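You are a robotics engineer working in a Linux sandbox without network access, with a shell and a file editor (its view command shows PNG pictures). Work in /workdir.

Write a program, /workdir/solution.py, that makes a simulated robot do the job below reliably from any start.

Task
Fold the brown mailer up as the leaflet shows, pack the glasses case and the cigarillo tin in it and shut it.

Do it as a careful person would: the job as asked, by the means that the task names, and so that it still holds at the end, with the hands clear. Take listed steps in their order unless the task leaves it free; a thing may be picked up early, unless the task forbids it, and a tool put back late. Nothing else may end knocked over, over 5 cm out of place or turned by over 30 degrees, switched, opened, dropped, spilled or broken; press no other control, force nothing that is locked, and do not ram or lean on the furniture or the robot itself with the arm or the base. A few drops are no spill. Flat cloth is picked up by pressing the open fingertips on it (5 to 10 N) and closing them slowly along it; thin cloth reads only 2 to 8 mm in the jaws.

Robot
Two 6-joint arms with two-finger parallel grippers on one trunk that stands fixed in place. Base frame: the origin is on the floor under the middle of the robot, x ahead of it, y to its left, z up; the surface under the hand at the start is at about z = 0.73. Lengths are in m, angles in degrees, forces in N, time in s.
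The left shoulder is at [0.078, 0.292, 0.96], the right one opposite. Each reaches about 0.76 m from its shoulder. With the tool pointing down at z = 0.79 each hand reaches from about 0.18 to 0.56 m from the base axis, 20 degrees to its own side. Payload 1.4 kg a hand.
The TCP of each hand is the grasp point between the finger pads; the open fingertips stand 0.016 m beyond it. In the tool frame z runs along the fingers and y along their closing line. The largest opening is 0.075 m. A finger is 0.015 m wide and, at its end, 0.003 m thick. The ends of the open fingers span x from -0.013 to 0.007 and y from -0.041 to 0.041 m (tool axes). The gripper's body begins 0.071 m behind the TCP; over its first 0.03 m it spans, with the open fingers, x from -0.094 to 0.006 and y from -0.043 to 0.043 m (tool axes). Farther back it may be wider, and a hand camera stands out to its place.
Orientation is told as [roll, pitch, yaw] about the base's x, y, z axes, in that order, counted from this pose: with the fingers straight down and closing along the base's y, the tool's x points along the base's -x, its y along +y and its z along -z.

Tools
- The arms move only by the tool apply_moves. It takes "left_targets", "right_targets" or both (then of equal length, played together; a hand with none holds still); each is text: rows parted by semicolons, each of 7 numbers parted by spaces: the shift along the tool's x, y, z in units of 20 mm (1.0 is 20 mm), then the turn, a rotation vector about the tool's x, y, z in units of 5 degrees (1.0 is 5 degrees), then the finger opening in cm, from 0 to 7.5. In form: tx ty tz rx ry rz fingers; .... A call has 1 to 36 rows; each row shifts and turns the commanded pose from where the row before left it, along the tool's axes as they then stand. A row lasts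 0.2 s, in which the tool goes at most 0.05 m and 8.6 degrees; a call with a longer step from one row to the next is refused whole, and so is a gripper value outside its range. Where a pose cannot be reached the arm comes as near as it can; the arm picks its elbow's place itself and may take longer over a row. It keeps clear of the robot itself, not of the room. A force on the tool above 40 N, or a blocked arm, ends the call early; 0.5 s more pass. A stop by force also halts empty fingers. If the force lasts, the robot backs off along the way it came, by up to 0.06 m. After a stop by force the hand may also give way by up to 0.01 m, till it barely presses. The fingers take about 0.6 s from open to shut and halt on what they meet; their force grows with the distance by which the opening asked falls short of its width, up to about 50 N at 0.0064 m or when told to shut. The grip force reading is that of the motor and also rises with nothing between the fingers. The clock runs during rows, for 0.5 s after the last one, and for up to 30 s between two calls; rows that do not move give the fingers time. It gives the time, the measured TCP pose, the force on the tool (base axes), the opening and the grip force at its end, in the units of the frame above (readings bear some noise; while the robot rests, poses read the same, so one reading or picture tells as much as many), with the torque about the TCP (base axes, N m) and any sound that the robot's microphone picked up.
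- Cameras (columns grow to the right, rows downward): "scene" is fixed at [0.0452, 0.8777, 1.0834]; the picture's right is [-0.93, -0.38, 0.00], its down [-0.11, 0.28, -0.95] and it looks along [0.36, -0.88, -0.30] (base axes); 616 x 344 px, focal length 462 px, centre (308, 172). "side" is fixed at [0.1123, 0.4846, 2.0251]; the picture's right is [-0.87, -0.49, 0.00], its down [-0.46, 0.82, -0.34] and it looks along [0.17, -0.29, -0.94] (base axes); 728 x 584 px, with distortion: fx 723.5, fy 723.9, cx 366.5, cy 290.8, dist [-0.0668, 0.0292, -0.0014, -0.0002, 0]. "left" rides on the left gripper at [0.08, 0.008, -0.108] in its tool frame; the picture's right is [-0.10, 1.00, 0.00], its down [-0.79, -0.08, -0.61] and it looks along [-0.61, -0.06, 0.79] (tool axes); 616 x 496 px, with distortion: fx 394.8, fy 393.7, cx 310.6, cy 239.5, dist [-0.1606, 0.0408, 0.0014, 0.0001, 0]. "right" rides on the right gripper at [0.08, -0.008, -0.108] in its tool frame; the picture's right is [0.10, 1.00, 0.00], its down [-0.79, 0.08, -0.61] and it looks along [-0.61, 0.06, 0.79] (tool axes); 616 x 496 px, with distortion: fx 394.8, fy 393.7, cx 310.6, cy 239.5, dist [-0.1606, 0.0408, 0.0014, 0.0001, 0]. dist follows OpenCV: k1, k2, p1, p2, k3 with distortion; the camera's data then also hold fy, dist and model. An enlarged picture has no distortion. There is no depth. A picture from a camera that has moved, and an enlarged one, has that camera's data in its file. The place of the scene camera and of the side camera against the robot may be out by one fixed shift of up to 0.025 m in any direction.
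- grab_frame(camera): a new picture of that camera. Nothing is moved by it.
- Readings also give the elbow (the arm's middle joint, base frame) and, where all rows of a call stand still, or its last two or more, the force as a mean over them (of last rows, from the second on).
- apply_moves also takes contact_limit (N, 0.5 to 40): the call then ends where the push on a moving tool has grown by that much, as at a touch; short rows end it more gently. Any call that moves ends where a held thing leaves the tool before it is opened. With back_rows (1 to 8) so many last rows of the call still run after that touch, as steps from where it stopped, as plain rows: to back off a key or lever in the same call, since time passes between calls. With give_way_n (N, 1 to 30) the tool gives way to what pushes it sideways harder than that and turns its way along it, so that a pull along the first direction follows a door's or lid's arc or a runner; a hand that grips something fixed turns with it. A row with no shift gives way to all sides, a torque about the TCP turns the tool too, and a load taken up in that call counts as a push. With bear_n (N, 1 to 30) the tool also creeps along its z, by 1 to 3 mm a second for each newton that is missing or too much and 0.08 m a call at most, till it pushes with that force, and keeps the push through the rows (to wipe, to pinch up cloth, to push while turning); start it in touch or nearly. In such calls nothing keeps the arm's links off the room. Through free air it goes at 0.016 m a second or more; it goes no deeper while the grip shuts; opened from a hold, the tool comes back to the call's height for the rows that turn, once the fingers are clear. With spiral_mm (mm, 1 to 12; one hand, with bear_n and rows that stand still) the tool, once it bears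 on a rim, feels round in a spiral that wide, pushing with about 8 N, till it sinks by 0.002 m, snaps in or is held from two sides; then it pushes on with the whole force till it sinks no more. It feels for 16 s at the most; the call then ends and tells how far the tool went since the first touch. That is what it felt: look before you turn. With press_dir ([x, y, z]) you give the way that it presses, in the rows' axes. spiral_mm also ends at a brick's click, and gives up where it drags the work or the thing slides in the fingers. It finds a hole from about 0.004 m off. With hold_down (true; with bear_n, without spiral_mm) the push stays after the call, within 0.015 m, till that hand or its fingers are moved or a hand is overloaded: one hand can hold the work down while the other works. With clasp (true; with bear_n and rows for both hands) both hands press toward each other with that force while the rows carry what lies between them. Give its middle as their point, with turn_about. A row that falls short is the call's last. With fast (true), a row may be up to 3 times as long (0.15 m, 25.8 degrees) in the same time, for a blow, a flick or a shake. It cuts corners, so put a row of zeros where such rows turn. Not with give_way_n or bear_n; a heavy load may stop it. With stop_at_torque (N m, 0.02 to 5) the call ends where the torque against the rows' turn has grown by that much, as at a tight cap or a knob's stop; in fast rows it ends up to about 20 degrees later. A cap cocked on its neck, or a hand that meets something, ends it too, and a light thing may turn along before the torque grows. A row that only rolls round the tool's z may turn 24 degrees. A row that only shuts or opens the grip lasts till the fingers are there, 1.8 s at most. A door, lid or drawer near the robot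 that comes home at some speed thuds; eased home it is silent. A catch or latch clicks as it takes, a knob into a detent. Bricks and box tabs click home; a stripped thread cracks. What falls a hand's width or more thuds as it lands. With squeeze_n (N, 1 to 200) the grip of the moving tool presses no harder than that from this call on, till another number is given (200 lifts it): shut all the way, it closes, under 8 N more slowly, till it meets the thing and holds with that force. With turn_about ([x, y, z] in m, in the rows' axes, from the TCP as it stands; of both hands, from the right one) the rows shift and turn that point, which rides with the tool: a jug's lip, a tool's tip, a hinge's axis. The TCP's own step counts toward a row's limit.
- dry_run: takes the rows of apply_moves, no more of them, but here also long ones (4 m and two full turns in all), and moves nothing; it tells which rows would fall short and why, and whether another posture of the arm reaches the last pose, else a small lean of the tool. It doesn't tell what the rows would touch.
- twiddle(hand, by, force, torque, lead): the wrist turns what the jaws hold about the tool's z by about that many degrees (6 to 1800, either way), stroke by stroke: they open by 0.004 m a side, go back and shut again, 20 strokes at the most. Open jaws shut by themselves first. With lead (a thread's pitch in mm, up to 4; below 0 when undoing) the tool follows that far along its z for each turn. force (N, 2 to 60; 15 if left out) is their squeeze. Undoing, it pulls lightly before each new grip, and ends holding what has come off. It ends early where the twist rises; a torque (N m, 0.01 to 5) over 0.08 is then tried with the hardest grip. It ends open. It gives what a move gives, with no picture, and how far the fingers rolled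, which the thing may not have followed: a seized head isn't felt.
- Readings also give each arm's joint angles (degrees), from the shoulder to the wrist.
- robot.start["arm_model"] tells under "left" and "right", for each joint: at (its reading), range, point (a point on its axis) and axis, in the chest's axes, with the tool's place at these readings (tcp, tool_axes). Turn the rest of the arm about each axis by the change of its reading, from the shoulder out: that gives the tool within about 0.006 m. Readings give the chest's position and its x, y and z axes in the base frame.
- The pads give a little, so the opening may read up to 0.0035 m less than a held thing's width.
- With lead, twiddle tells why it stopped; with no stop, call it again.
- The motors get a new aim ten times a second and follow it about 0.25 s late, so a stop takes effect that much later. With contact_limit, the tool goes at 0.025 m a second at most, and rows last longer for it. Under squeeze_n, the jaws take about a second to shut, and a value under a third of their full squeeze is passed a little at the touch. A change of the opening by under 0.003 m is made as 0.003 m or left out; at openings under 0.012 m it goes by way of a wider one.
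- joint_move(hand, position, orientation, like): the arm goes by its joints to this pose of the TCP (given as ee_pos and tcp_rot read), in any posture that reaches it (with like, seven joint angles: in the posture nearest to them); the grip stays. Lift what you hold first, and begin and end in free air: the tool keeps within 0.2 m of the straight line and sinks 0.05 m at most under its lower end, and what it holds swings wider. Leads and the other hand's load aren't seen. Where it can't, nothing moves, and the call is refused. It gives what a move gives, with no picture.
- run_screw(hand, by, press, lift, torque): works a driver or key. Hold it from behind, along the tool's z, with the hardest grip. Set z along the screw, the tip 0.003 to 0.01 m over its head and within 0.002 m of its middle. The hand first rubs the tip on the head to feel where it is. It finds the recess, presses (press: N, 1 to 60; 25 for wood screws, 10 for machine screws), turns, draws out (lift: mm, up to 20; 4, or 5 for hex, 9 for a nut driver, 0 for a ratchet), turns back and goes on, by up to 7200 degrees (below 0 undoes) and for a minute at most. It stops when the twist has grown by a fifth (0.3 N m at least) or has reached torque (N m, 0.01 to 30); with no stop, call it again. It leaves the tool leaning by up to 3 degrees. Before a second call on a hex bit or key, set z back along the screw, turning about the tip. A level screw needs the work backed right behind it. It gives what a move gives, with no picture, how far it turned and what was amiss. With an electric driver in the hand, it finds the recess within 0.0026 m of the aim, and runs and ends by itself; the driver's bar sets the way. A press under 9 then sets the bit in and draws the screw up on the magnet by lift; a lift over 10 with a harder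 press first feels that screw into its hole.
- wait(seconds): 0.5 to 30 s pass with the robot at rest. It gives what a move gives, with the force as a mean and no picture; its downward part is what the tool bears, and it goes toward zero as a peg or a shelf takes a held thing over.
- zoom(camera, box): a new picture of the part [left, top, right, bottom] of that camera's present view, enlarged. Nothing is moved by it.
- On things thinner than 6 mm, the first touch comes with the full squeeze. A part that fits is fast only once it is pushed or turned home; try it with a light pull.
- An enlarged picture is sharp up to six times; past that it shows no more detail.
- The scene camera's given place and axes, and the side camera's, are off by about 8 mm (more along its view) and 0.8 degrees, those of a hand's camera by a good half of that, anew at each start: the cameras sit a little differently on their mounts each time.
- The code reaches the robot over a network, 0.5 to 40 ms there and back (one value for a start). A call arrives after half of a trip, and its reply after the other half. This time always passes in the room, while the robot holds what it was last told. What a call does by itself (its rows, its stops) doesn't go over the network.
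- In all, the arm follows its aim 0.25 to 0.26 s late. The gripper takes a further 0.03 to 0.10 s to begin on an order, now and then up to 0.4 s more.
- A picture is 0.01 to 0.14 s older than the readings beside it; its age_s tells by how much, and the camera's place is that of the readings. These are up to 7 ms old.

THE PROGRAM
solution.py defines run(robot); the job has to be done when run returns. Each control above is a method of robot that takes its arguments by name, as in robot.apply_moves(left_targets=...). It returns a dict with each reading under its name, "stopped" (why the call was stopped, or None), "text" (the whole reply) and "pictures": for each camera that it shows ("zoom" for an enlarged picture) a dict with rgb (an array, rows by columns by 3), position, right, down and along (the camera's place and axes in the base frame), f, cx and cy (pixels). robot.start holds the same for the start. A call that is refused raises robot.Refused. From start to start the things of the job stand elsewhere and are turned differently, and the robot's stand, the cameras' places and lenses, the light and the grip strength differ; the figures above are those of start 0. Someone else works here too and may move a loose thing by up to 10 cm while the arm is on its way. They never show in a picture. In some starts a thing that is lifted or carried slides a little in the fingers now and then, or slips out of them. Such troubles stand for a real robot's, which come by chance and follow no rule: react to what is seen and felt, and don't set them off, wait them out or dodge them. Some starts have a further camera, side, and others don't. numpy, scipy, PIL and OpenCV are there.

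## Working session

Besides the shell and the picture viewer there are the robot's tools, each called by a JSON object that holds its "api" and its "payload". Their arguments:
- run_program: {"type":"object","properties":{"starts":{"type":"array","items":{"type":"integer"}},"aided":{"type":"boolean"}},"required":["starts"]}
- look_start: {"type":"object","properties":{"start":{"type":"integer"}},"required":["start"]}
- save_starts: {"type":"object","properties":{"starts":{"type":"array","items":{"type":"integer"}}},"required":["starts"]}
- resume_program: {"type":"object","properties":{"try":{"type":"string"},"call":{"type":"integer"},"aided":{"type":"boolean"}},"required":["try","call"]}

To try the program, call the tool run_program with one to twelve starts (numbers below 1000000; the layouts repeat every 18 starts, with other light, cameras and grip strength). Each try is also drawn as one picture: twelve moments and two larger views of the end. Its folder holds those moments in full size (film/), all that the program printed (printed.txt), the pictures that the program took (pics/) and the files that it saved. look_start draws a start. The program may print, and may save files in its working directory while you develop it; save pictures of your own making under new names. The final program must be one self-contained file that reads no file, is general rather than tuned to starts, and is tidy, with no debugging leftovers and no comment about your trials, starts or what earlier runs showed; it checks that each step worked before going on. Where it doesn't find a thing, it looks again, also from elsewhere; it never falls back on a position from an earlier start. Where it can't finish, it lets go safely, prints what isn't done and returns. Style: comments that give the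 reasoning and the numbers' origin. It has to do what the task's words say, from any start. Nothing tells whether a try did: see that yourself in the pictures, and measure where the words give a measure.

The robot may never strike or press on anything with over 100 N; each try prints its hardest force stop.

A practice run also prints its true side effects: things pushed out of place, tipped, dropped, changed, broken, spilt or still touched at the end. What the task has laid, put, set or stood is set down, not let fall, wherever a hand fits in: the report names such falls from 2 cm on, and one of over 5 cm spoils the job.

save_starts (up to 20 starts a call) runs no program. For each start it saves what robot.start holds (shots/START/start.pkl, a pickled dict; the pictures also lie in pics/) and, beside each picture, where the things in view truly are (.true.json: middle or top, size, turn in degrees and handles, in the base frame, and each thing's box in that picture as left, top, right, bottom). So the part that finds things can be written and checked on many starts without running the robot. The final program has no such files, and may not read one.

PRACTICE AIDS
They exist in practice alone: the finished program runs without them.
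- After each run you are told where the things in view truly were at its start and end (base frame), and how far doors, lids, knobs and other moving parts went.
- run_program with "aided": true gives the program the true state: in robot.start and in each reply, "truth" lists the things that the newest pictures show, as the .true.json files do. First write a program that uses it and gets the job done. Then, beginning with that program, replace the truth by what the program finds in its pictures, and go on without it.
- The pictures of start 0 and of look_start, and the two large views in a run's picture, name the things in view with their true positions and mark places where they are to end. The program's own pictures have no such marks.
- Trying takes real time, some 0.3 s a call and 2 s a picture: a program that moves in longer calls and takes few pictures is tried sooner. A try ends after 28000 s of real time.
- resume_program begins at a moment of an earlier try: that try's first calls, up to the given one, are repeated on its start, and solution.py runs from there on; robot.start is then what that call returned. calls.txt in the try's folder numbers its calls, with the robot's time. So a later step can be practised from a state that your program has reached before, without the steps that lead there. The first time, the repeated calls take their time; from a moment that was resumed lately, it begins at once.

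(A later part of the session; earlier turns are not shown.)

{"api": "run_program", "payload": {"starts": [7], "aided": true}}

```text
start 7: the program ran to its end; ended at 0 s after 11 calls; force stops 0; side effects: none; picture: runs/002_start7/film.png
truly, at the start (base frame, m): brown mailer middle [0.35, 0.141, 0.731], turned -114.0 degrees; glasses case middle [0.42, -0.219, 0.748], turned -93.0 degrees; brown mailer inside top [0.354, 0.139, 0.733], turned -114.0 degrees; cigarillo tin middle [0.508, -0.224, 0.747], turned -93.0 degrees; brown mailer front wall middle [0.266, 0.179, 0.731], turned to 0.0 degrees (shut 90.0, open 0.0); brown mailer back wall middle [0.435, 0.103, 0.731], turned to -0.0 degrees (shut 90.0, open 0.0); brown mailer left outer wall middle [0.405, 0.262, 0.731], turned to -0.0 degrees (shut 90.0, open 0.0); brown mailer left front ear middle [0.317, 0.289, 0.731], turned to -0.0 degrees (shut 90.0, open 0.0); brown mailer left back ear middle [0.484, 0.214, 0.731], turned to 0.0 degrees (shut 90.0, open 0.0); brown mailer left wall top middle [0.42, 0.296, 0.731], turned to 0.0 degrees (shut 90.0, open 0.0); brown mailer right outer wall middle [0.296, 0.02, 0.731], turned to -0.0 degrees (shut 90.0, open 0.0); brown mailer right front ear middle [0.217, 0.068, 0.731], turned to -0.0 degrees (shut 90.0, open 0.0); brown mailer right back ear middle [0.384, -0.007, 0.731], turned to 0.0 degrees (shut 90.0, open 0.0); brown mailer left inner wall middle [0.435, 0.329, 0.731], turned to 0.0 degrees (shut 90.0, open 0.0); brown mailer lid middle [0.518, 0.065, 0.731], turned to -0.0 degrees (shut 90.0, open 0.0); brown mailer right wall top middle [0.28, -0.014, 0.731], turned to 0.0 degrees (shut 90.0, open 0.0)
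truly, at the end (base frame, m): brown mailer middle [0.35, 0.141, 0.731], turned -114.0 degrees; glasses case middle [0.42, -0.219, 0.748], turned -93.0 degrees; brown mailer inside top [0.354, 0.139, 0.733], turned -114.0 degrees; cigarillo tin middle [0.508, -0.224, 0.747], turned -93.0 degrees; brown mailer front wall middle [0.266, 0.179, 0.731], turned to 0.0 degrees (shut 90.0, open 0.0); brown mailer back wall middle [0.435, 0.103, 0.731], turned to -0.0 degrees (shut 90.0, open 0.0); brown mailer left outer wall middle [0.405, 0.262, 0.731], turned to -0.0 degrees (shut 90.0, open 0.0); brown mailer left front ear middle [0.317, 0.289, 0.731], turned to -0.0 degrees (shut 90.0, open 0.0); brown mailer left back ear middle [0.484, 0.214, 0.731], turned to 0.0 degrees (shut 90.0, open 0.0); brown mailer left wall top middle [0.42, 0.296, 0.731], turned to 0.0 degrees (shut 90.0, open 0.0); brown mailer right outer wall middle [0.296, 0.02, 0.731], turned to -0.0 degrees (shut 90.0, open 0.0); brown mailer right front ear middle [0.217, 0.068, 0.731], turned to -0.0 degrees (shut 90.0, open 0.0); brown mailer right back ear middle [0.384, -0.007, 0.731], turned to 0.0 degrees (shut 90.0, open 0.0); brown mailer left inner wall middle [0.435, 0.329, 0.731], turned to 0.0 degrees (shut 90.0, open 0.0); brown mailer lid middle [0.518, 0.065, 0.731], turned to -0.0 degrees (shut 90.0, open 0.0); brown mailer right wall top middle [0.28, -0.014, 0.731], turned to 0.0 degrees (shut 90.0, open 0.0)
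truly, parts that move: brown mailer front wall turns from 90 (shut) to 0 (open) degrees: 0 at the start, 0 to 0 on the way, 0 at the end; brown mailer back wall turns from 90 (shut) to 0 (open) degrees: -0 at the start, -0 to -0 on the way, -0 at the end; brown mailer left outer wall turns from 90 (shut) to 0 (open) degrees: -0 at the start, -0 to -0 on the way, -0 at the end; brown mailer left front ear turns from 90 (shut) to 0 (open) degrees: -0 at the start, -0 to -0 on the way, -0 at the end; brown mailer left back ear turns from 90 (shut) to 0 (open) degrees: 0 at the start, 0 to 0 on the way, 0 at the end; brown mailer left wall top turns from 90 (shut) to 0 (open) degrees: 0 at the start, 0 to 0 on the way, 0 at the end; brown mailer right outer wall turns from 90 (shut) to 0 (open) degrees: -0 at the start, -0 to -0 on the way, -0 at the end; brown mailer right front ear turns from 90 (shut) to 0 (open) degrees: -0 at the start, -0 to -0 on the way, -0 at the end
entre': [0.435, 0.103, 0.731], 'moves': 'turns', 'axis': [-0.41, -0.91, 0.0], 'pivot': [0.404, 0.117, 0.731], 'now': -0.0, 'shut_open': [90.0, 0.0]}
{'name': 'brown mailer left outer wall', 'centre': [0.405, 0.262, 0.731], 'moves': 'turns', 'axis': [0.91, -0.41, 0.0], 'pivot': [0.391, 0.231, 0.731], 'now': -0.0, 'shut_open': [90.0, 0.0]}
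{'name': 'brown mailer left front ear', 'centre': [0.317, 0.289, 0.731], 'handles': [[0.329, 0.307, 0.731]], 'moves': 'turns', 'axis': [0.91, -0.41, 0.0], 'pivot': [0.304, 0.266, 0.731], 'now': -0.0, 'shut_open': [90.0, 0.0]}
{'name': 'brown mailer left back ear', 'centre': [0.484, 0.214, 0.731], 'handles': [[0.489, 0.234, 0.731]], 'moves': 'turns', 'axis': [0.91, -0.41, 0.0], 'pivot': [0.475, 0.189, 0.731], 'now': 0.0, 'shut_open': [90.0, 0.0]}
{'name': 'brown mailer left wall top', 'centre': [0.42, 0.296, 0.731], 'moves': 'turns', 'axis': [0.91, -0.41, 0.0], 'pivot': [0.419, 0.293, 0.731], 'now': 0.0, 'shut_open': [90.0, 0.0]}
{'name': 'brown mailer right outer wall', 'centre': [0.296, 0.02, 0.731], 'moves': 'turns', 'axis': [-0.91, 0.41, 0.0], 'pivot': [0.31, 0.052, 0.731], 'now': -0.0, 'shut_open': [90.0, 0.0]}
{'name': 'brown mailer right front ear', 'centre': [0.217, 0.068, 0.731], 'handles': [[0.212, 0.048, 0.731]], 'moves': 'turns', 'axis': [-0.91, 0.41, 0.0], 'pivot': [0.226, 0.093, 0.731], 'now': -0.0, 'shut_open': [90.0, 0.0]}
{'name': 'brown mailer right back ear', 'centre': [0.384, -0.007, 0.731], 'handles': [[0.372, -0.024, 0.731]], 'moves': 'turns', 'axis': [-0.91, 0.41, 0.0], 'pivot': [0.397, 0.016, 0.731], 'now': 0.0, 'shut_open': [90.0, 0.0]}
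{'name': 'brown mailer left inner wall', 'centre': [0.435, 0.329, 0.731], 'handles': [[0.446, 0.353, 0.731]], 'moves': 'turns', 'axis': [0.91, -0.41, 0.0], 'pivot': [0.421, 0.299, 0.731], 'now': 0.0, 'shut_open': [90.0, 0.0]}
{'name': 'brown mailer lid', 'centre': [0.518, 0.065, 0.731], 'moves': 'turns', 'axis': [-0.41, -0.91, 0.0], 'pivot': [0.466, 0.089, 0.731], 'now': -0.0, 'shut_open': [90.0, 0.0]}
{'name': 'brown mailer right wall top', 'centre': [0.28, -0.014, 0.731], 'moves': 'turns', 'axis': [-0.91, 0.41, 0.0], 'pivot': [0.282, -0.01, 0.731], 'now': 0.0, 'shut_open': [90.0, 0.0]}
4.91 times; it has an f, cx and cy of its own
{'position': array([ 0.1209, -0.2175,  1.8449]), 'right': array([ 0.7031, -0.7111,  0.    ]), 'down': array([-0.6511, -0.6438, -0.402 ]), 'along': array([ 0.2859,  0.2827, -0.9156]), 'f': 1393.7, 'cx': 898.7, 'cy': 509.8, 'age_s': 0.125}
```

```bash
cd /workdir; ls runs/002_start7 runs/002_start7/*/; head -3 runs/002_start7/printed.txt | cut -c1-400; python3 -c "
import cv2,numpy as np,glob
fs=sorted(glob.glob('runs/002_start7/pics/*zoom*.png'))
ims=[cv2.imread(f) for f in fs]
print([i.shape for i in ims])
ims=[cv2.resize(i,(500,390)) for i in ims[:9]]
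cv2.imwrite('pics/leaf.png',np.vstack([np.hstack(ims[i*3:i*3+3]) for i in range(3)]))
"
```

```text
runs/002_start7:
calls.txt
film
film.png
pics
printed.txt
solution.py

runs/002_start7/film/:
00_0s.png
01_0s.png
02_0s.png
03_0s.png
04_0s.png
05_0s.png
06_0s.png
07_0s.png
08_0s.png
09_0s.png
10_0s.png
11_0s.png

runs/002_start7/pics/:
000_left.json
000_left.png
000_right.json
000_right.png
000_scene.json
000_scene.png
000_side.json
000_side.png
001_zoom.json
001_zoom.png
002_zoom.json
002_zoom.png
003_zoom.json
003_zoom.png
004_zoom.json
004_zoom.png
005_zoom.json
005_zoom.png
006_zoom.json
006_zoom.png
007_zoom.json
007_zoom.png
008_zoom.json
008_zoom.png
009_zoom.json
009_zoom.png
010_zoom.json
010_zoom.png
011_zoom.json
011_zoom.png
['Refused', 'start']
{'name': 'brown mailer', 'centre': [0.35, 0.141, 0.731], 'size': [0.196, 0.118, 0.003], 'yaw': -114.0, 'tilt': 0, 'foot_top_z': [0.73, 0.733]}
{'name': 'glasses case', 'centre': [0.42, -0.219, 0.748], 'size': [0.135, 0.052, 0.021], 'yaw': -93.0, 'tilt': 0, 'foot_top_z': [0.738, 0.759]}
[(344, 616, 3), (344, 616, 3), (344, 616, 3), (344, 616, 3), (344, 616, 3), (344, 616, 3), (344, 616, 3), (344, 616, 3), (344, 616, 3), (581, 728, 3), (581, 728, 3)]
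```

View /workdir/pics/leaf.png

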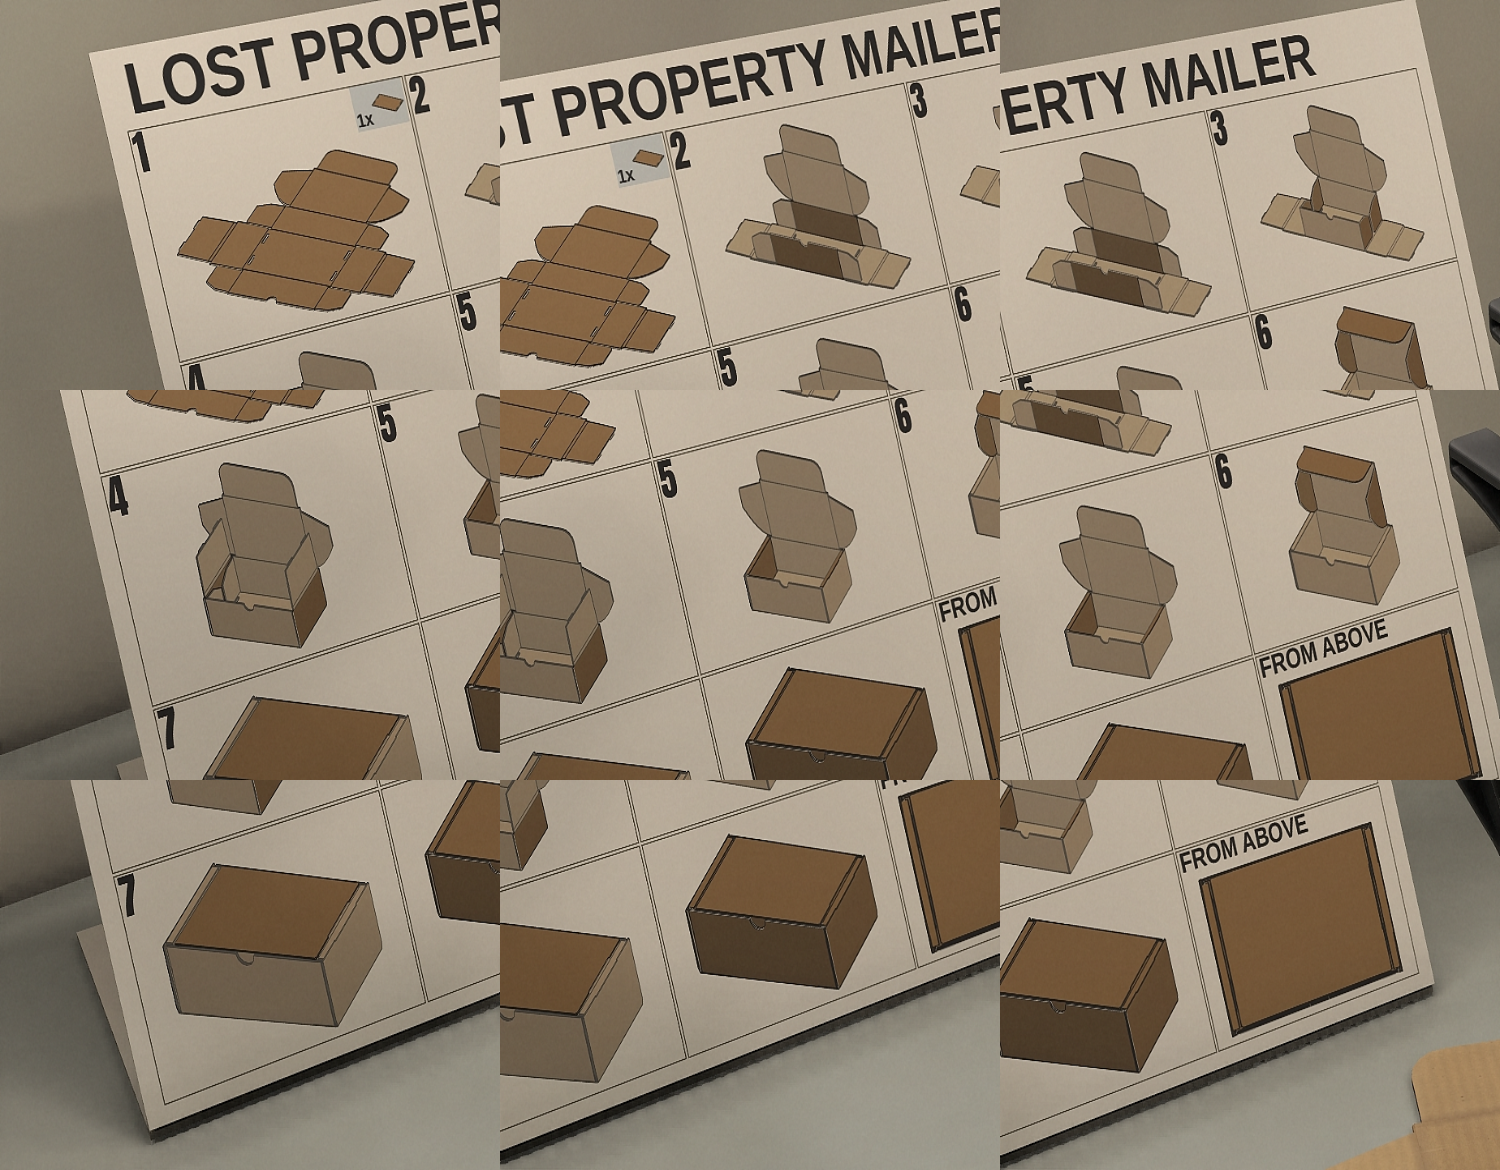

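```bash
cd /workdir; cat > tr.py <<'E'
import json,glob,pickle,numpy as np,collections
acc=collections.defaultdict(list)
for s in range(18):
    th={}
    for f in glob.glob(f'shots/{s}/pics/*.true.json'):
        for t in json.load(open(f))['things']:
            th[t['name']]=t
    m=th['brown mailer']; c=np.array(m['centre']); a=np.radians(m['yaw']+90)
    # refine yaw
    for n,t in th.items():
        if 'mailer' in n:
            R=np.array([[np.cos(a),np.sin(a),0],[-np.sin(a),np.cos(a),0],[0,0,1]])
            for k in ('centre','pivot','top'):
                if k in t: acc[n,k].append(R@(np.array(t[k])-c))
            if 'handles' in t: acc[n,'h'].append(R@(np.array(t['handles'][0])-c))
            if 'axis' in t: acc[n,'ax'].append(R@np.array(t['axis']))
    d=pickle.load(open(f'shots/{s}/start.pkl','rb'))
    print(s,'box',c[:2],m['yaw']+90,'L',d['left_ee_pos'],d['left_tcp_rot'],'R',d['right_ee_pos'],d['right_tcp_rot'],list(d['pictures']), d['chest position'])
for k in sorted(acc): print(k,len(acc[k]),np.round(np.mean(acc[k],0)*1000,1))
E
python3 tr.py
```

```text
0 box [0.273 0.217] -15.0 L [0.2792, 0.1856, 1.0104] [0.4, -0.3, -0.7] R [0.2666, -0.0466, 0.9818] [0.0, 0.0, 0.9] ['scene', 'right', 'left', 'side'] [0.0, 0.0002, 0.96]
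1 box [0.31  0.297] 28.0 L [0.3495, 0.3425, 0.941] [0.1, -0.1, -0.9] R [0.2687, 0.0292, 0.9414] [0.1, 0.0, 1.2] ['scene', 'right', 'left', 'side'] [-0.0001, -0.0001, 0.9599]
2 box [0.346 0.14 ] -16.0 L [0.3502, 0.1843, 0.9421] [0.4, -0.3, -0.5] R [0.2613, -0.469, 0.9699] [-0.4, 0.2, -0.6] ['scene', 'right', 'left', 'side'] [-0.0001, -0.0001, 0.9599]
3 box [0.435 0.188] -8.0 L [0.259, 0.4715, 0.9938] [0.6, 0.3, 0.6] R [0.3313, -0.5155, 0.9417] [-1.0, -0.2, -0.7] ['scene', 'right', 'left', 'side'] [-0.0002, -0.0, 0.9601]
4 box [0.401 0.142] -32.0 L [0.311, 0.1161, 0.9642] [-0.6, 0.1, -0.7] R [0.2579, -0.4701, 0.9739] [-0.3, 0.3, -0.6] ['scene', 'right', 'left', 'side'] [-0.0001, 0.0001, 0.9601]
5 box [0.439 0.089] 37.0 L [0.3156, 0.0985, 0.9633] [-0.4, 0.6, -0.9] R [0.2448, -0.4851, 0.9745] [-0.3, 0.1, -0.7] ['scene', 'right', 'left', 'side'] [-0.0001, -0.0, 0.9599]
6 box [0.341 0.135] 36.0 L [0.2595, 0.078, 1.0078] [-0.6, 0.1, -0.8] R [0.2421, -0.4879, 0.9955] [-0.5, 0.3, -0.7] ['scene', 'right', 'left', 'side'] [0.0001, 0.0, 0.9604]
7 box [0.35  0.141] -24.0 L [0.3565, 0.1669, 0.9417] [-0.4, 0.2, -0.4] R [0.3243, -0.5276, 0.9447] [-0.6, -0.6, -0.8] ['scene', 'right', 'left', 'side'] [0.0, -0.0001, 0.96]
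8 box [0.428 0.015] -26.0 L [0.375, 0.4492, 0.9414] [0.8, -0.3, 0.8] R [0.3147, -0.2818, 1.0133] [-0.6, 0.0, 0.2] ['scene', 'right', 'left', 'side'] [-0.0, -0.0001, 0.9599]
9 box [0.404 0.283] -12.0 L [0.2956, 0.2605, 0.9614] [-0.5, 0.0, -0.2] R [0.3751, -0.4455, 0.9406] [-0.7, -0.3, -0.7] ['scene', 'right', 'left', 'side'] [-0.0, 0.0001, 0.96]
10 box [0.325 0.233] -11.0 L [0.2976, 0.1515, 1.0071] [-0.6, 0.3, -0.2] R [0.2872, -0.43, 1.0011] [-0.5, 0.2, -0.4] ['scene', 'right', 'left', 'side'] [0.0, 0.0, 0.96]
11 box [0.306 0.027] -14.0 L [0.271, 0.0255, 0.989] [-0.2, -0.6, -0.7] R [0.3615, -0.2955, 0.9659] [0.5, -0.1, 0.3] ['scene', 'right', 'left', 'side'] [0.0, 0.0001, 0.96]
12 box [0.449 0.151] 26.0 L [0.3474, 0.4949, 0.9429] [0.5, -0.4, 0.7] R [0.2469, -0.4836, 1.019] [-0.1, -0.1, -0.5] ['scene', 'right', 'left', 'side'] [-0.0001, 0.0002, 0.9601]
13 box [0.368 0.252] 44.0 L [0.284, 0.178, 1.0125] [0.5, -0.4, -0.8] R [0.3282, -0.0644, 0.9415] [-0.6, -0.6, 0.9] ['scene', 'right', 'left', 'side'] [0.0, -0.0, 0.9599]
14 box [0.443 0.123] 22.0 L [0.3154, 0.1141, 0.9641] [0.3, -0.3, -0.3] R [0.3127, -0.543, 0.9434] [-0.7, -0.5, -0.7] ['scene', 'right', 'left', 'side'] [0.0, -0.0001, 0.9601]
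15 box [0.382 0.171] 37.0 L [0.3447, 0.1926, 0.9408] [-0.1, 0.0, -0.4] R [0.3452, -0.5002, 0.942] [-1.0, -0.4, -0.8] ['scene', 'right', 'left', 'side'] [-0.0001, 0.0, 0.96]
16 box [0.479 0.155] 11.0 L [0.3186, 0.5289, 0.942] [0.6, -0.4, 0.6] R [0.331, -0.5146, 0.9417] [-0.5, -0.3, -0.6] ['scene', 'right', 'left', 'side'] [0.0001, -0.0001, 0.9601]
17 box [0.463 0.17 ] -34.0 L [0.3465, 0.1877, 0.9416] [0.0, 0.0, -0.4] R [0.2694, -0.4504, 0.9715] [0.1, 1.0, -0.6] ['scene', 'right', 'left', 'side'] [-0.0001, -0.0, 0.96]
('brown mailer', 'centre') 18 [0. 0. 0.]
('brown mailer back wall', 'ax') 15 [ 3.000e-01 -9.998e+02  0.000e+00]
('brown mailer back wall', 'centre') 15 [93.1 -0.   0. ]
('brown mailer back wall', 'pivot') 15 [59.1 -0.2  0. ]
('brown mailer front wall', 'ax') 16 [4.000e-01 9.999e+02 0.000e+00]
('brown mailer front wall', 'centre') 16 [-92.8  -0.1   0. ]
('brown mailer front wall', 'pivot') 16 [-59.1  -0.    0. ]
('brown mailer inside', 'top') 18 [4. 0. 2.]
('brown mailer left back ear', 'ax') 17 [9.999e+02 2.000e-01 0.000e+00]
('brown mailer left back ear', 'centre') 17 [ 91.7 121.3   0. ]
('brown mailer left back ear', 'h') 17 [ 87.7 141.9   0. ]
('brown mailer left back ear', 'pivot') 17 [93.8 94.9  0. ]
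('brown mailer left front ear', 'ax') 16 [999.9   0.    0. ]
('brown mailer left front ear', 'centre') 16 [-91.6 121.2   0. ]
('brown mailer left front ear', 'h') 16 [-87.8 141.8   0. ]
('brown mailer left front ear', 'pivot') 16 [-93.9  94.8   0. ]
('brown mailer left inner wall', 'ax') 13 [ 1.e+03 -2.e-01  0.e+00]
('brown mailer left inner wall', 'centre') 13 [  0.  206.6   0. ]
('brown mailer left inner wall', 'h') 13 [-1.000e-01  2.324e+02  0.000e+00]
('brown mailer left inner wall', 'pivot') 13 [1.00e-01 1.73e+02 0.00e+00]
('brown mailer left lid wing', 'ax') 5 [ 9.99e+02 -7.00e-01  0.00e+00]
('brown mailer left lid wing', 'centre') 5 [184.5 111.9   0. ]
('brown mailer left lid wing', 'h') 5 [196.2 137.9   0. ]
('brown mailer left lid wing', 'pivot') 5 [183.   86.6   0. ]
('brown mailer left outer wall', 'ax') 18 [1.e+03 1.e-01 0.e+00]
('brown mailer left outer wall', 'centre') 18 [  0.  132.5   0. ]
('brown mailer left outer wall', 'pivot') 18 [-0.  98.2  0. ]
('brown mailer left wall top', 'ax') 16 [9.999e+02 1.000e-01 0.000e+00]
('brown mailer left wall top', 'centre') 16 [ -0.2 169.9   0. ]
('brown mailer left wall top', 'pivot') 16 [-1.000e-01  1.662e+02  0.000e+00]
('brown mailer lid', 'ax') 7 [-4.000e-01 -9.991e+02  0.000e+00]
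('brown mailer lid', 'centre') 7 [184.2  -0.4   0. ]
('brown mailer lid', 'pivot') 7 [127.1  -0.2   0. ]
('brown mailer right back ear', 'ax') 14 [-9.998e+02 -6.000e-01  0.000e+00]
('brown mailer right back ear', 'centre') 14 [  91.6 -121.4    0. ]
('brown mailer right back ear', 'h') 14 [  87.7 -142.     0. ]
('brown mailer right back ear', 'pivot') 14 [ 93.6 -95.1   0. ]
('brown mailer right front ear', 'ax') 15 [-1.0001e+03 -8.0000e-01  0.0000e+00]
('brown mailer right front ear', 'centre') 15 [ -91.6 -121.4    0. ]
('brown mailer right front ear', 'h') 15 [ -87.8 -142.     0. ]
('brown mailer right front ear', 'pivot') 15 [-93.8 -95.    0. ]
('brown mailer right inner wall', 'ax') 11 [-1.0005e+03 -1.0000e+00  0.0000e+00]
('brown mailer right inner wall', 'centre') 11 [ 2.000e-01 -2.067e+02  0.000e+00]
('brown mailer right inner wall', 'h') 11 [ 2.000e-01 -2.322e+02  0.000e+00]
('brown mailer right inner wall', 'pivot') 11 [   0.  -173.1    0. ]
('brown mailer right lid wing', 'ax') 4 [-1.0015e+03 -1.0000e-01  0.0000e+00]
('brown mailer right lid wing', 'centre') 4 [ 184.4 -113.     0. ]
('brown mailer right lid wing', 'h') 4 [ 196.1 -138.6    0. ]
('brown mailer right lid wing', 'pivot') 4 [182.8 -87.6   0. ]
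('brown mailer right outer wall', 'ax') 15 [-1.0001e+03 -8.0000e-01  0.0000e+00]
('brown mailer right outer wall', 'centre') 15 [   0.  -132.7    0. ]
('brown mailer right outer wall', 'pivot') 15 [ -0.1 -98.4   0. ]
('brown mailer right wall top', 'ax') 13 [-1000.3    -1.1     0. ]
('brown mailer right wall top', 'centre') 13 [  -0.  -169.9    0. ]
('brown mailer right wall top', 'pivot') 13 [   0.2 -166.3    0. ]
```

View /workdir/runs/002_start7/film.png

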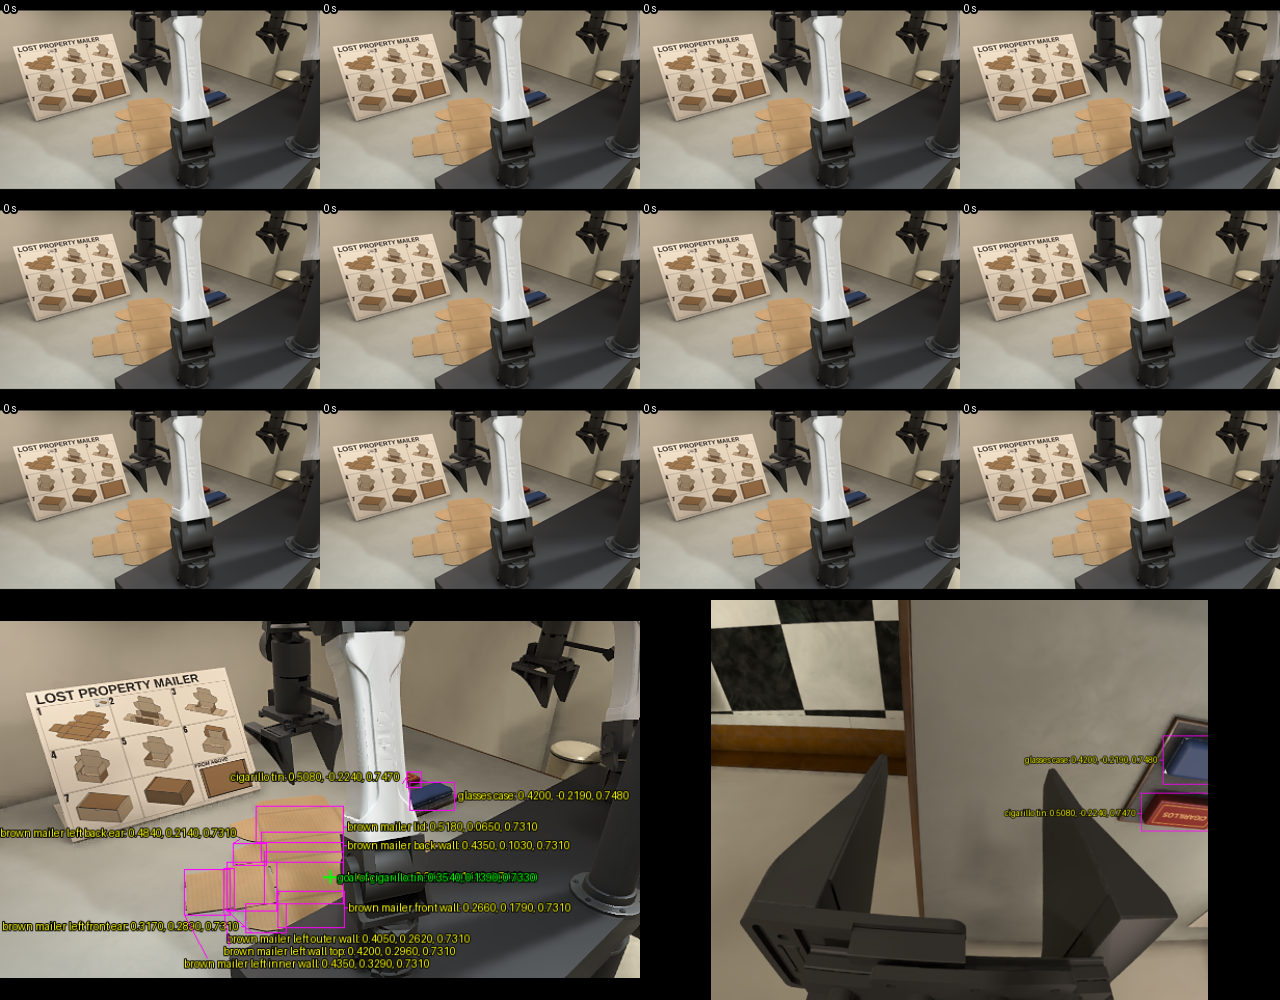

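```bash
cd /workdir
cat > solution.py <<'E'
import numpy as np, pickle
from scipy.spatial.transform import Rotation as Rot
R0=np.diag([-1.,1,-1])
def rot(rpy): return Rot.from_euler('xyz',rpy,degrees=True).as_matrix()@R0
def run(robot):
    s=robot.start
    P={h:(np.array(s[h+'_ee_pos']),rot(s[h+'_tcp_rot'])) for h in ('left','right')}
    def go(h,p,rpy,g,**kw):
        p0,Ra=P[h]; Rb=rot(rpy); p=np.array(p)
        rv=Rot.from_matrix(Ra.T@Rb).as_rotvec()
        n=int(max(np.linalg.norm(p-p0)/0.03,np.degrees(np.linalg.norm(rv))/8,1))+1
        rows=[]
        for i in range(n):
            Ri=Ra@Rot.from_rotvec(rv*i/n).as_matrix()
            rows.append(' '.join('%.4f'%x for x in [*(Ri.T@(p-p0)/n/0.02),*(np.degrees(rv)/n/5),g]))
        r=robot.apply_moves(**{h+'_targets':';'.join(rows)},**kw)
        P[h]=(p,Rb)
        print(h,p,rpy,'->',r[h+'_ee_pos'],r[h+'_tcp_rot'],r[h+'_ft_force'],r['time_s'],r['stopped'],list(r.get('pictures',{})))
        return r
    def shot(h,r):
        c=s['pictures']['scene']; p=np.array(r[h+'_ee_pos'])+[0,0,0.07]-c['position']
        z=p@c['along']; x=c['cx']+c['f']*(p@c['right'])/z; y=c['cy']+c['f']*(p@c['down'])/z
        w=c['f']*0.11/z
        robot.zoom(camera='scene',box=[int(max(0,x-w*1.79)),int(max(0,y-w)),int(min(616,x+w*1.79)),int(min(344,y+w))])
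    r=go('left',[0.35,0.35,0.9],[0,0,0],7.5)
    print(r['text'])
    for i in range(3): r=go('left',[0.35,0.35,0.9],[0,0,0],7.5)
    for i in range(4): r=go('left',[0.35,0.35,0.9-0.002*(i+1)],[0,0,0],7.5)
    for i in range(4): r=go('left',[0.35+0.002*(i+1),0.35,0.892],[0,0,0],7.5)
    for yaw,g in ((0,7.5),(0,0),(45,0),(90,0),(90,7.5),(-45,7.5),(-80,7.5),(-80,0)):
        r=go('left',[0.35,0.35,0.85],[0,0,yaw],g)
        shot('left',r)
    r=robot.grab_frame(camera='left')
    print(r['text'])
    r=go('left',[0.35,0.35,0.85],[0,0,0],0)
    r=robot.dry_run(left_targets='-20 0 0 0 0 0 0')
    print(r)
E

```

```text
(no output)
```

{"api": "run_program", "payload": {"starts": [3]}}

```text
start 3: the program ran to its end; ended at 29 s after 31 calls; force stops 0; side effects: none; picture: runs/003_start3/film.png
truly, at the start (base frame, m): brown mailer middle [0.435, 0.188, 0.731], turned -98.0 degrees; glasses case middle [0.507, -0.205, 0.748], turned 166.0 degrees; brown mailer inside top [0.439, 0.188, 0.733], turned -98.0 degrees; cigarillo tin middle [0.485, -0.29, 0.747], turned 166.0 degrees; brown mailer left front ear middle [0.362, 0.322, 0.731], turned to -0.0 degrees (shut 90.0, open 0.0); brown mailer left inner wall middle [0.465, 0.393, 0.731], turned to 0.0 degrees (shut 90.0, open 0.0); brown mailer left wall top middle [0.46, 0.356, 0.731], turned to 0.0 degrees (shut 90.0, open 0.0); brown mailer left outer wall middle [0.454, 0.319, 0.731], turned to -0.0 degrees (shut 90.0, open 0.0); grey parts board middle [0.496, -0.247, 0.734], turned 166.0 degrees; brown mailer front wall middle [0.343, 0.202, 0.731], turned to 0.0 degrees (shut 90.0, open 0.0); brown mailer left back ear middle [0.543, 0.295, 0.731], turned to 0.0 degrees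 (shut 90.0, open 0.0)
truly, at the end (base frame, m): brown mailer middle [0.435, 0.188, 0.731], turned -98.0 degrees; glasses case middle [0.507, -0.205, 0.748], turned 166.0 degrees; brown mailer inside top [0.439, 0.188, 0.733], turned -98.0 degrees; cigarillo tin middle [0.485, -0.29, 0.747], turned 166.0 degrees; brown mailer left front ear middle [0.362, 0.322, 0.731], turned to -0.0 degrees (shut 90.0, open 0.0); brown mailer left outer wall middle [0.454, 0.319, 0.731], turned to -0.0 degrees (shut 90.0, open 0.0); brown mailer left wall top middle [0.46, 0.356, 0.731], turned to 0.0 degrees (shut 90.0, open 0.0); brown mailer left inner wall middle [0.465, 0.393, 0.731], turned to 0.0 degrees (shut 90.0, open 0.0); brown mailer front wall middle [0.343, 0.202, 0.731], turned to 0.0 degrees (shut 90.0, open 0.0); brown mailer left back ear middle [0.543, 0.295, 0.731], turned to 0.0 degrees (shut 90.0, open 0.0); brown mailer back wall middle [0.527, 0.175, 0.731], turned to -0.0 degrees (shut 90.0, open 0.0); brown mailer right front ear middle [0.326, 0.082, 0.731], turned to -0.0 degrees (shut 90.0, open 0.0); brown mailer left lid wing middle [0.634, 0.272, 0.731], turned to 0.0 degrees (shut 90.0, open 0.0); brown mailer right outer wall middle [0.415, 0.057, 0.731], turned to -0.0 degrees (shut 90.0, open 0.0); brown mailer lid middle [0.617, 0.161, 0.731], turned to -0.0 degrees (shut 90.0, open 0.0); brown mailer right back ear middle [0.508, 0.055, 0.731], turned to 0.0 degrees (shut 90.0, open 0.0)
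truly, parts that move: brown mailer left front ear turns from 90 (shut) to 0 (open) degrees: -0 at the start, -0 to -0 on the way, -0 at the end; brown mailer left inner wall turns from 90 (shut) to 0 (open) degrees: 0 at the start, 0 to 0 on the way, 0 at the end; brown mailer left wall top turns from 90 (shut) to 0 (open) degrees: 0 at the start, 0 to 0 on the way, 0 at the end; brown mailer left outer wall turns from 90 (shut) to 0 (open) degrees: -0 at the start, -0 to -0 on the way, -0 at the end; brown mailer front wall turns from 90 (shut) to 0 (open) degrees: 0 at the start, 0 to 0 on the way, 0 at the end; brown mailer left back ear turns from 90 (shut) to 0 (open) degrees: 0 at the start, 0 to 0 on the way, 0 at the end; brown mailer back wall turns from 90 (shut) to 0 (open) degrees: -0 at the start, -0 to -0 on the way, -0 at the end; brown mailer right front ear turns from 90 (shut) to 0 (open) degrees: -0 at the start, -0 to -0 on the way, -0 at the end
] [-0.1, 0.5, 0.5] 2.7 None []
left [0.35 0.35 0.9 ] [0, 0, 0] -> [0.3481, 0.3518, 0.9046] [0.1, -0.1, -0.5] [-1.0, -0.2, 0.7] 3.7 None []
left [0.35 0.35 0.9 ] [0, 0, 0] -> [0.3481, 0.3517, 0.9045] [0.1, -0.1, -0.5] [-0.5, 0.3, 0.4] 4.6 None []
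left [0.35  0.35  0.898] [0, 0, 0] -> [0.3504, 0.3523, 0.904] [0.2, -0.6, -0.4] [0.2, -0.3, 0.4] 5.6 None []
left [0.35  0.35  0.896] [0, 0, 0] -> [0.3514, 0.3522, 0.9028] [0.3, -0.9, -0.2] [0.7, -0.3, 1.1] 6.5 None []
left [0.35  0.35  0.894] [0, 0, 0] -> [0.352, 0.352, 0.9018] [0.3, -1.0, -0.2] [-0.2, 1.1, 0.5] 7.5 None []
left [0.35  0.35  0.892] [0, 0, 0] -> [0.3523, 0.3521, 0.8994] [0.3, -0.9, -0.2] [-1.3, 0.2, 1.7] 8.4 None []
left [0.352 0.35  0.892] [0, 0, 0] -> [0.3519, 0.3521, 0.8971] [0.2, -0.5, -0.2] [-0.8, 0.9, 0.1] 9.4 None []
left [0.354 0.35  0.892] [0, 0, 0] -> [0.3517, 0.3516, 0.8953] [0.2, -0.2, -0.2] [-1.7, 0.5, 1.1] 10.3 None []
left [0.356 0.35  0.892] [0, 0, 0] -> [0.3514, 0.3515, 0.8943] [0.1, 0.1, -0.2] [-2.5, -0.3, 0.3] 11.3 None []
left [0.358 0.35  0.892] [0, 0, 0] -> [0.3529, 0.3517, 0.8936] [0.1, 0.2, -0.2] [-3.1, -0.1, -0.1] 12.2 None []
left [0.35 0.35 0.85] [0, 0, 0] -> [0.3471, 0.3508, 0.8573] [0.1, 0.5, -0.2] [-0.5, 0.0, 1.1] 13.2 None []
left [0.35 0.35 0.85] [0, 0, 0] -> [0.352, 0.3514, 0.856] [0.3, -0.8, -0.2] [0.9, -0.4, 0.9] 14.6 None []
left [0.35 0.35 0.85] [0, 0, 45] -> [0.3504, 0.3499, 0.8508] [0.3, 0.1, 42.9] [1.3, -0.2, -0.7] 16.4 None []
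left [0.35 0.35 0.85] [0, 0, 90] -> [0.3482, 0.349, 0.8473] [1.2, 0.2, 87.5] [2.2, 0.0, -0.8] 18.2 None []
left [0.35 0.35 0.85] [0, 0, 90] -> [0.3496, 0.3501, 0.8467] [1.0, 0.1, 89.4] [2.6, 0.5, -1.3] 19.6 None []
left [0.35 0.35 0.85] [0, 0, -45] -> [0.3487, 0.3509, 0.8463] [-0.6, 0.7, -42.7] [3.0, 0.1, 0.4] 23.6 None []
left [0.35 0.35 0.85] [0, 0, -80] -> [0.3481, 0.3517, 0.8472] [-0.9, 0.2, -77.7] [2.0, 0.5, 0.0] 25.2 None []
left [0.35 0.35 0.85] [0, 0, -80] -> [0.3498, 0.3517, 0.8471] [-0.8, 0.2, -79.2] [0.5, -0.5, -0.6] 26.6 None []
taken
left [0.35 0.35 0.85] [0, 0, 0] -> [0.3484, 0.3492, 0.8508] [0.2, -0.3, -2.1] [-2.7, -0.9, -1.1] 29.4 None []
{'stopped': None, 'text': 'left hand would fall short: row 1 (row 1: joint 4 at its end (1 is at the shoulder); short by 0.217 m and 0.0 degrees; no clear posture reaches the last pose from here)', 'left hand would fall short': 'row 1 (row 1: joint 4 at its end (1 is at the shoulder); short by 0.217 m and 0.0 degrees; no clear posture reaches the last pose from here)', 'pictures': {}}
```

```bash
cd /workdir; head -24 runs/003_start3/printed.txt | cut -c1-200; head -5 runs/003_start3/calls.txt | cut -c1-200; python3 -c "
import cv2,numpy as np,glob
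fs=sorted(glob.glob('runs/003_start3/pics/*zoom*.png'))
ims=[cv2.imread(f)[:,110:510] for f in fs]
ims=[(255*(i/255.)**0.6).astype(np.uint8) for i in ims]
cv2.imwrite('pics/a.png',np.vstack([np.hstack(ims[i*4:i*4+4]) for i in range(2)]))
"
```

```text
left [0.35 0.35 0.9 ] [0, 0, 0] -> [0.3467, 0.3524, 0.9051] [0.1, 0.2, -1.1] [-0.7, 0.3, 1.1] 1.8 None []
time_s: 1.8
left_ee_pos: [0.3467, 0.3524, 0.9051]
left_tcp_rot: [0.1, 0.2, -1.1]
left_ft_force: [-0.7, 0.3, 1.1]
left_torque: [0.02, 0.08, -0.01]
left_opening: 0.0751
left_grasp_force: 0.1
left_joint angles: [-8.8, 16.0, 0.0, 103.5, 60.7, 90.1, -10.0]
left_elbow: [0.152, 0.314, 1.214]
right_ee_pos: [0.3312, -0.5156, 0.9417]
right_tcp_rot: [-1.0, -0.2, -0.7]
right_ft_force: [-1.3, 0.1, 0.4]
right_torque: [-0.04, -0.01, 0.0]
right_opening: 0.0751
right_grasp_force: 0.2
right_joint angles: [-34.1, 24.0, 0.0, 84.1, 71.2, 90.8, -33.4]
right_elbow: [0.165, -0.371, 1.2011]
left joints allow a turn about the tool's z of: [110.0, -130.0]
chest position: [-0.0002, -0.0, 0.9601]
chest axes: [[1.0, 0.0, 0.0], [0.0, 1.0, 0.0], [0.0, 0.0, 1.0]]
left [0.35 0.35 0.9 ] [0, 0, 0] -> [0.3481, 0.3518, 0.9046] [0.1, -0.1, -0.5] [-0.1, 0.5, 0.5] 2.7 None []
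left [0.35 0.35 0.9 ] [0, 0, 0] -> [0.3481, 0.3518, 0.9046] [0.1, -0.1, -0.5] [-1.0, -0.2, 0.7] 3.7 None []
left [0.35 0.35 0.9 ] [0, 0, 0] -> [0.3481, 0.3517, 0.9045] [0.1, -0.1, -0.5] [-0.5, 0.3, 0.4] 4.6 None []
1 1.8 s apply_moves
2 2.7 s apply_moves
3 3.7 s apply_moves
4 4.6 s apply_moves
5 5.6 s apply_moves
```

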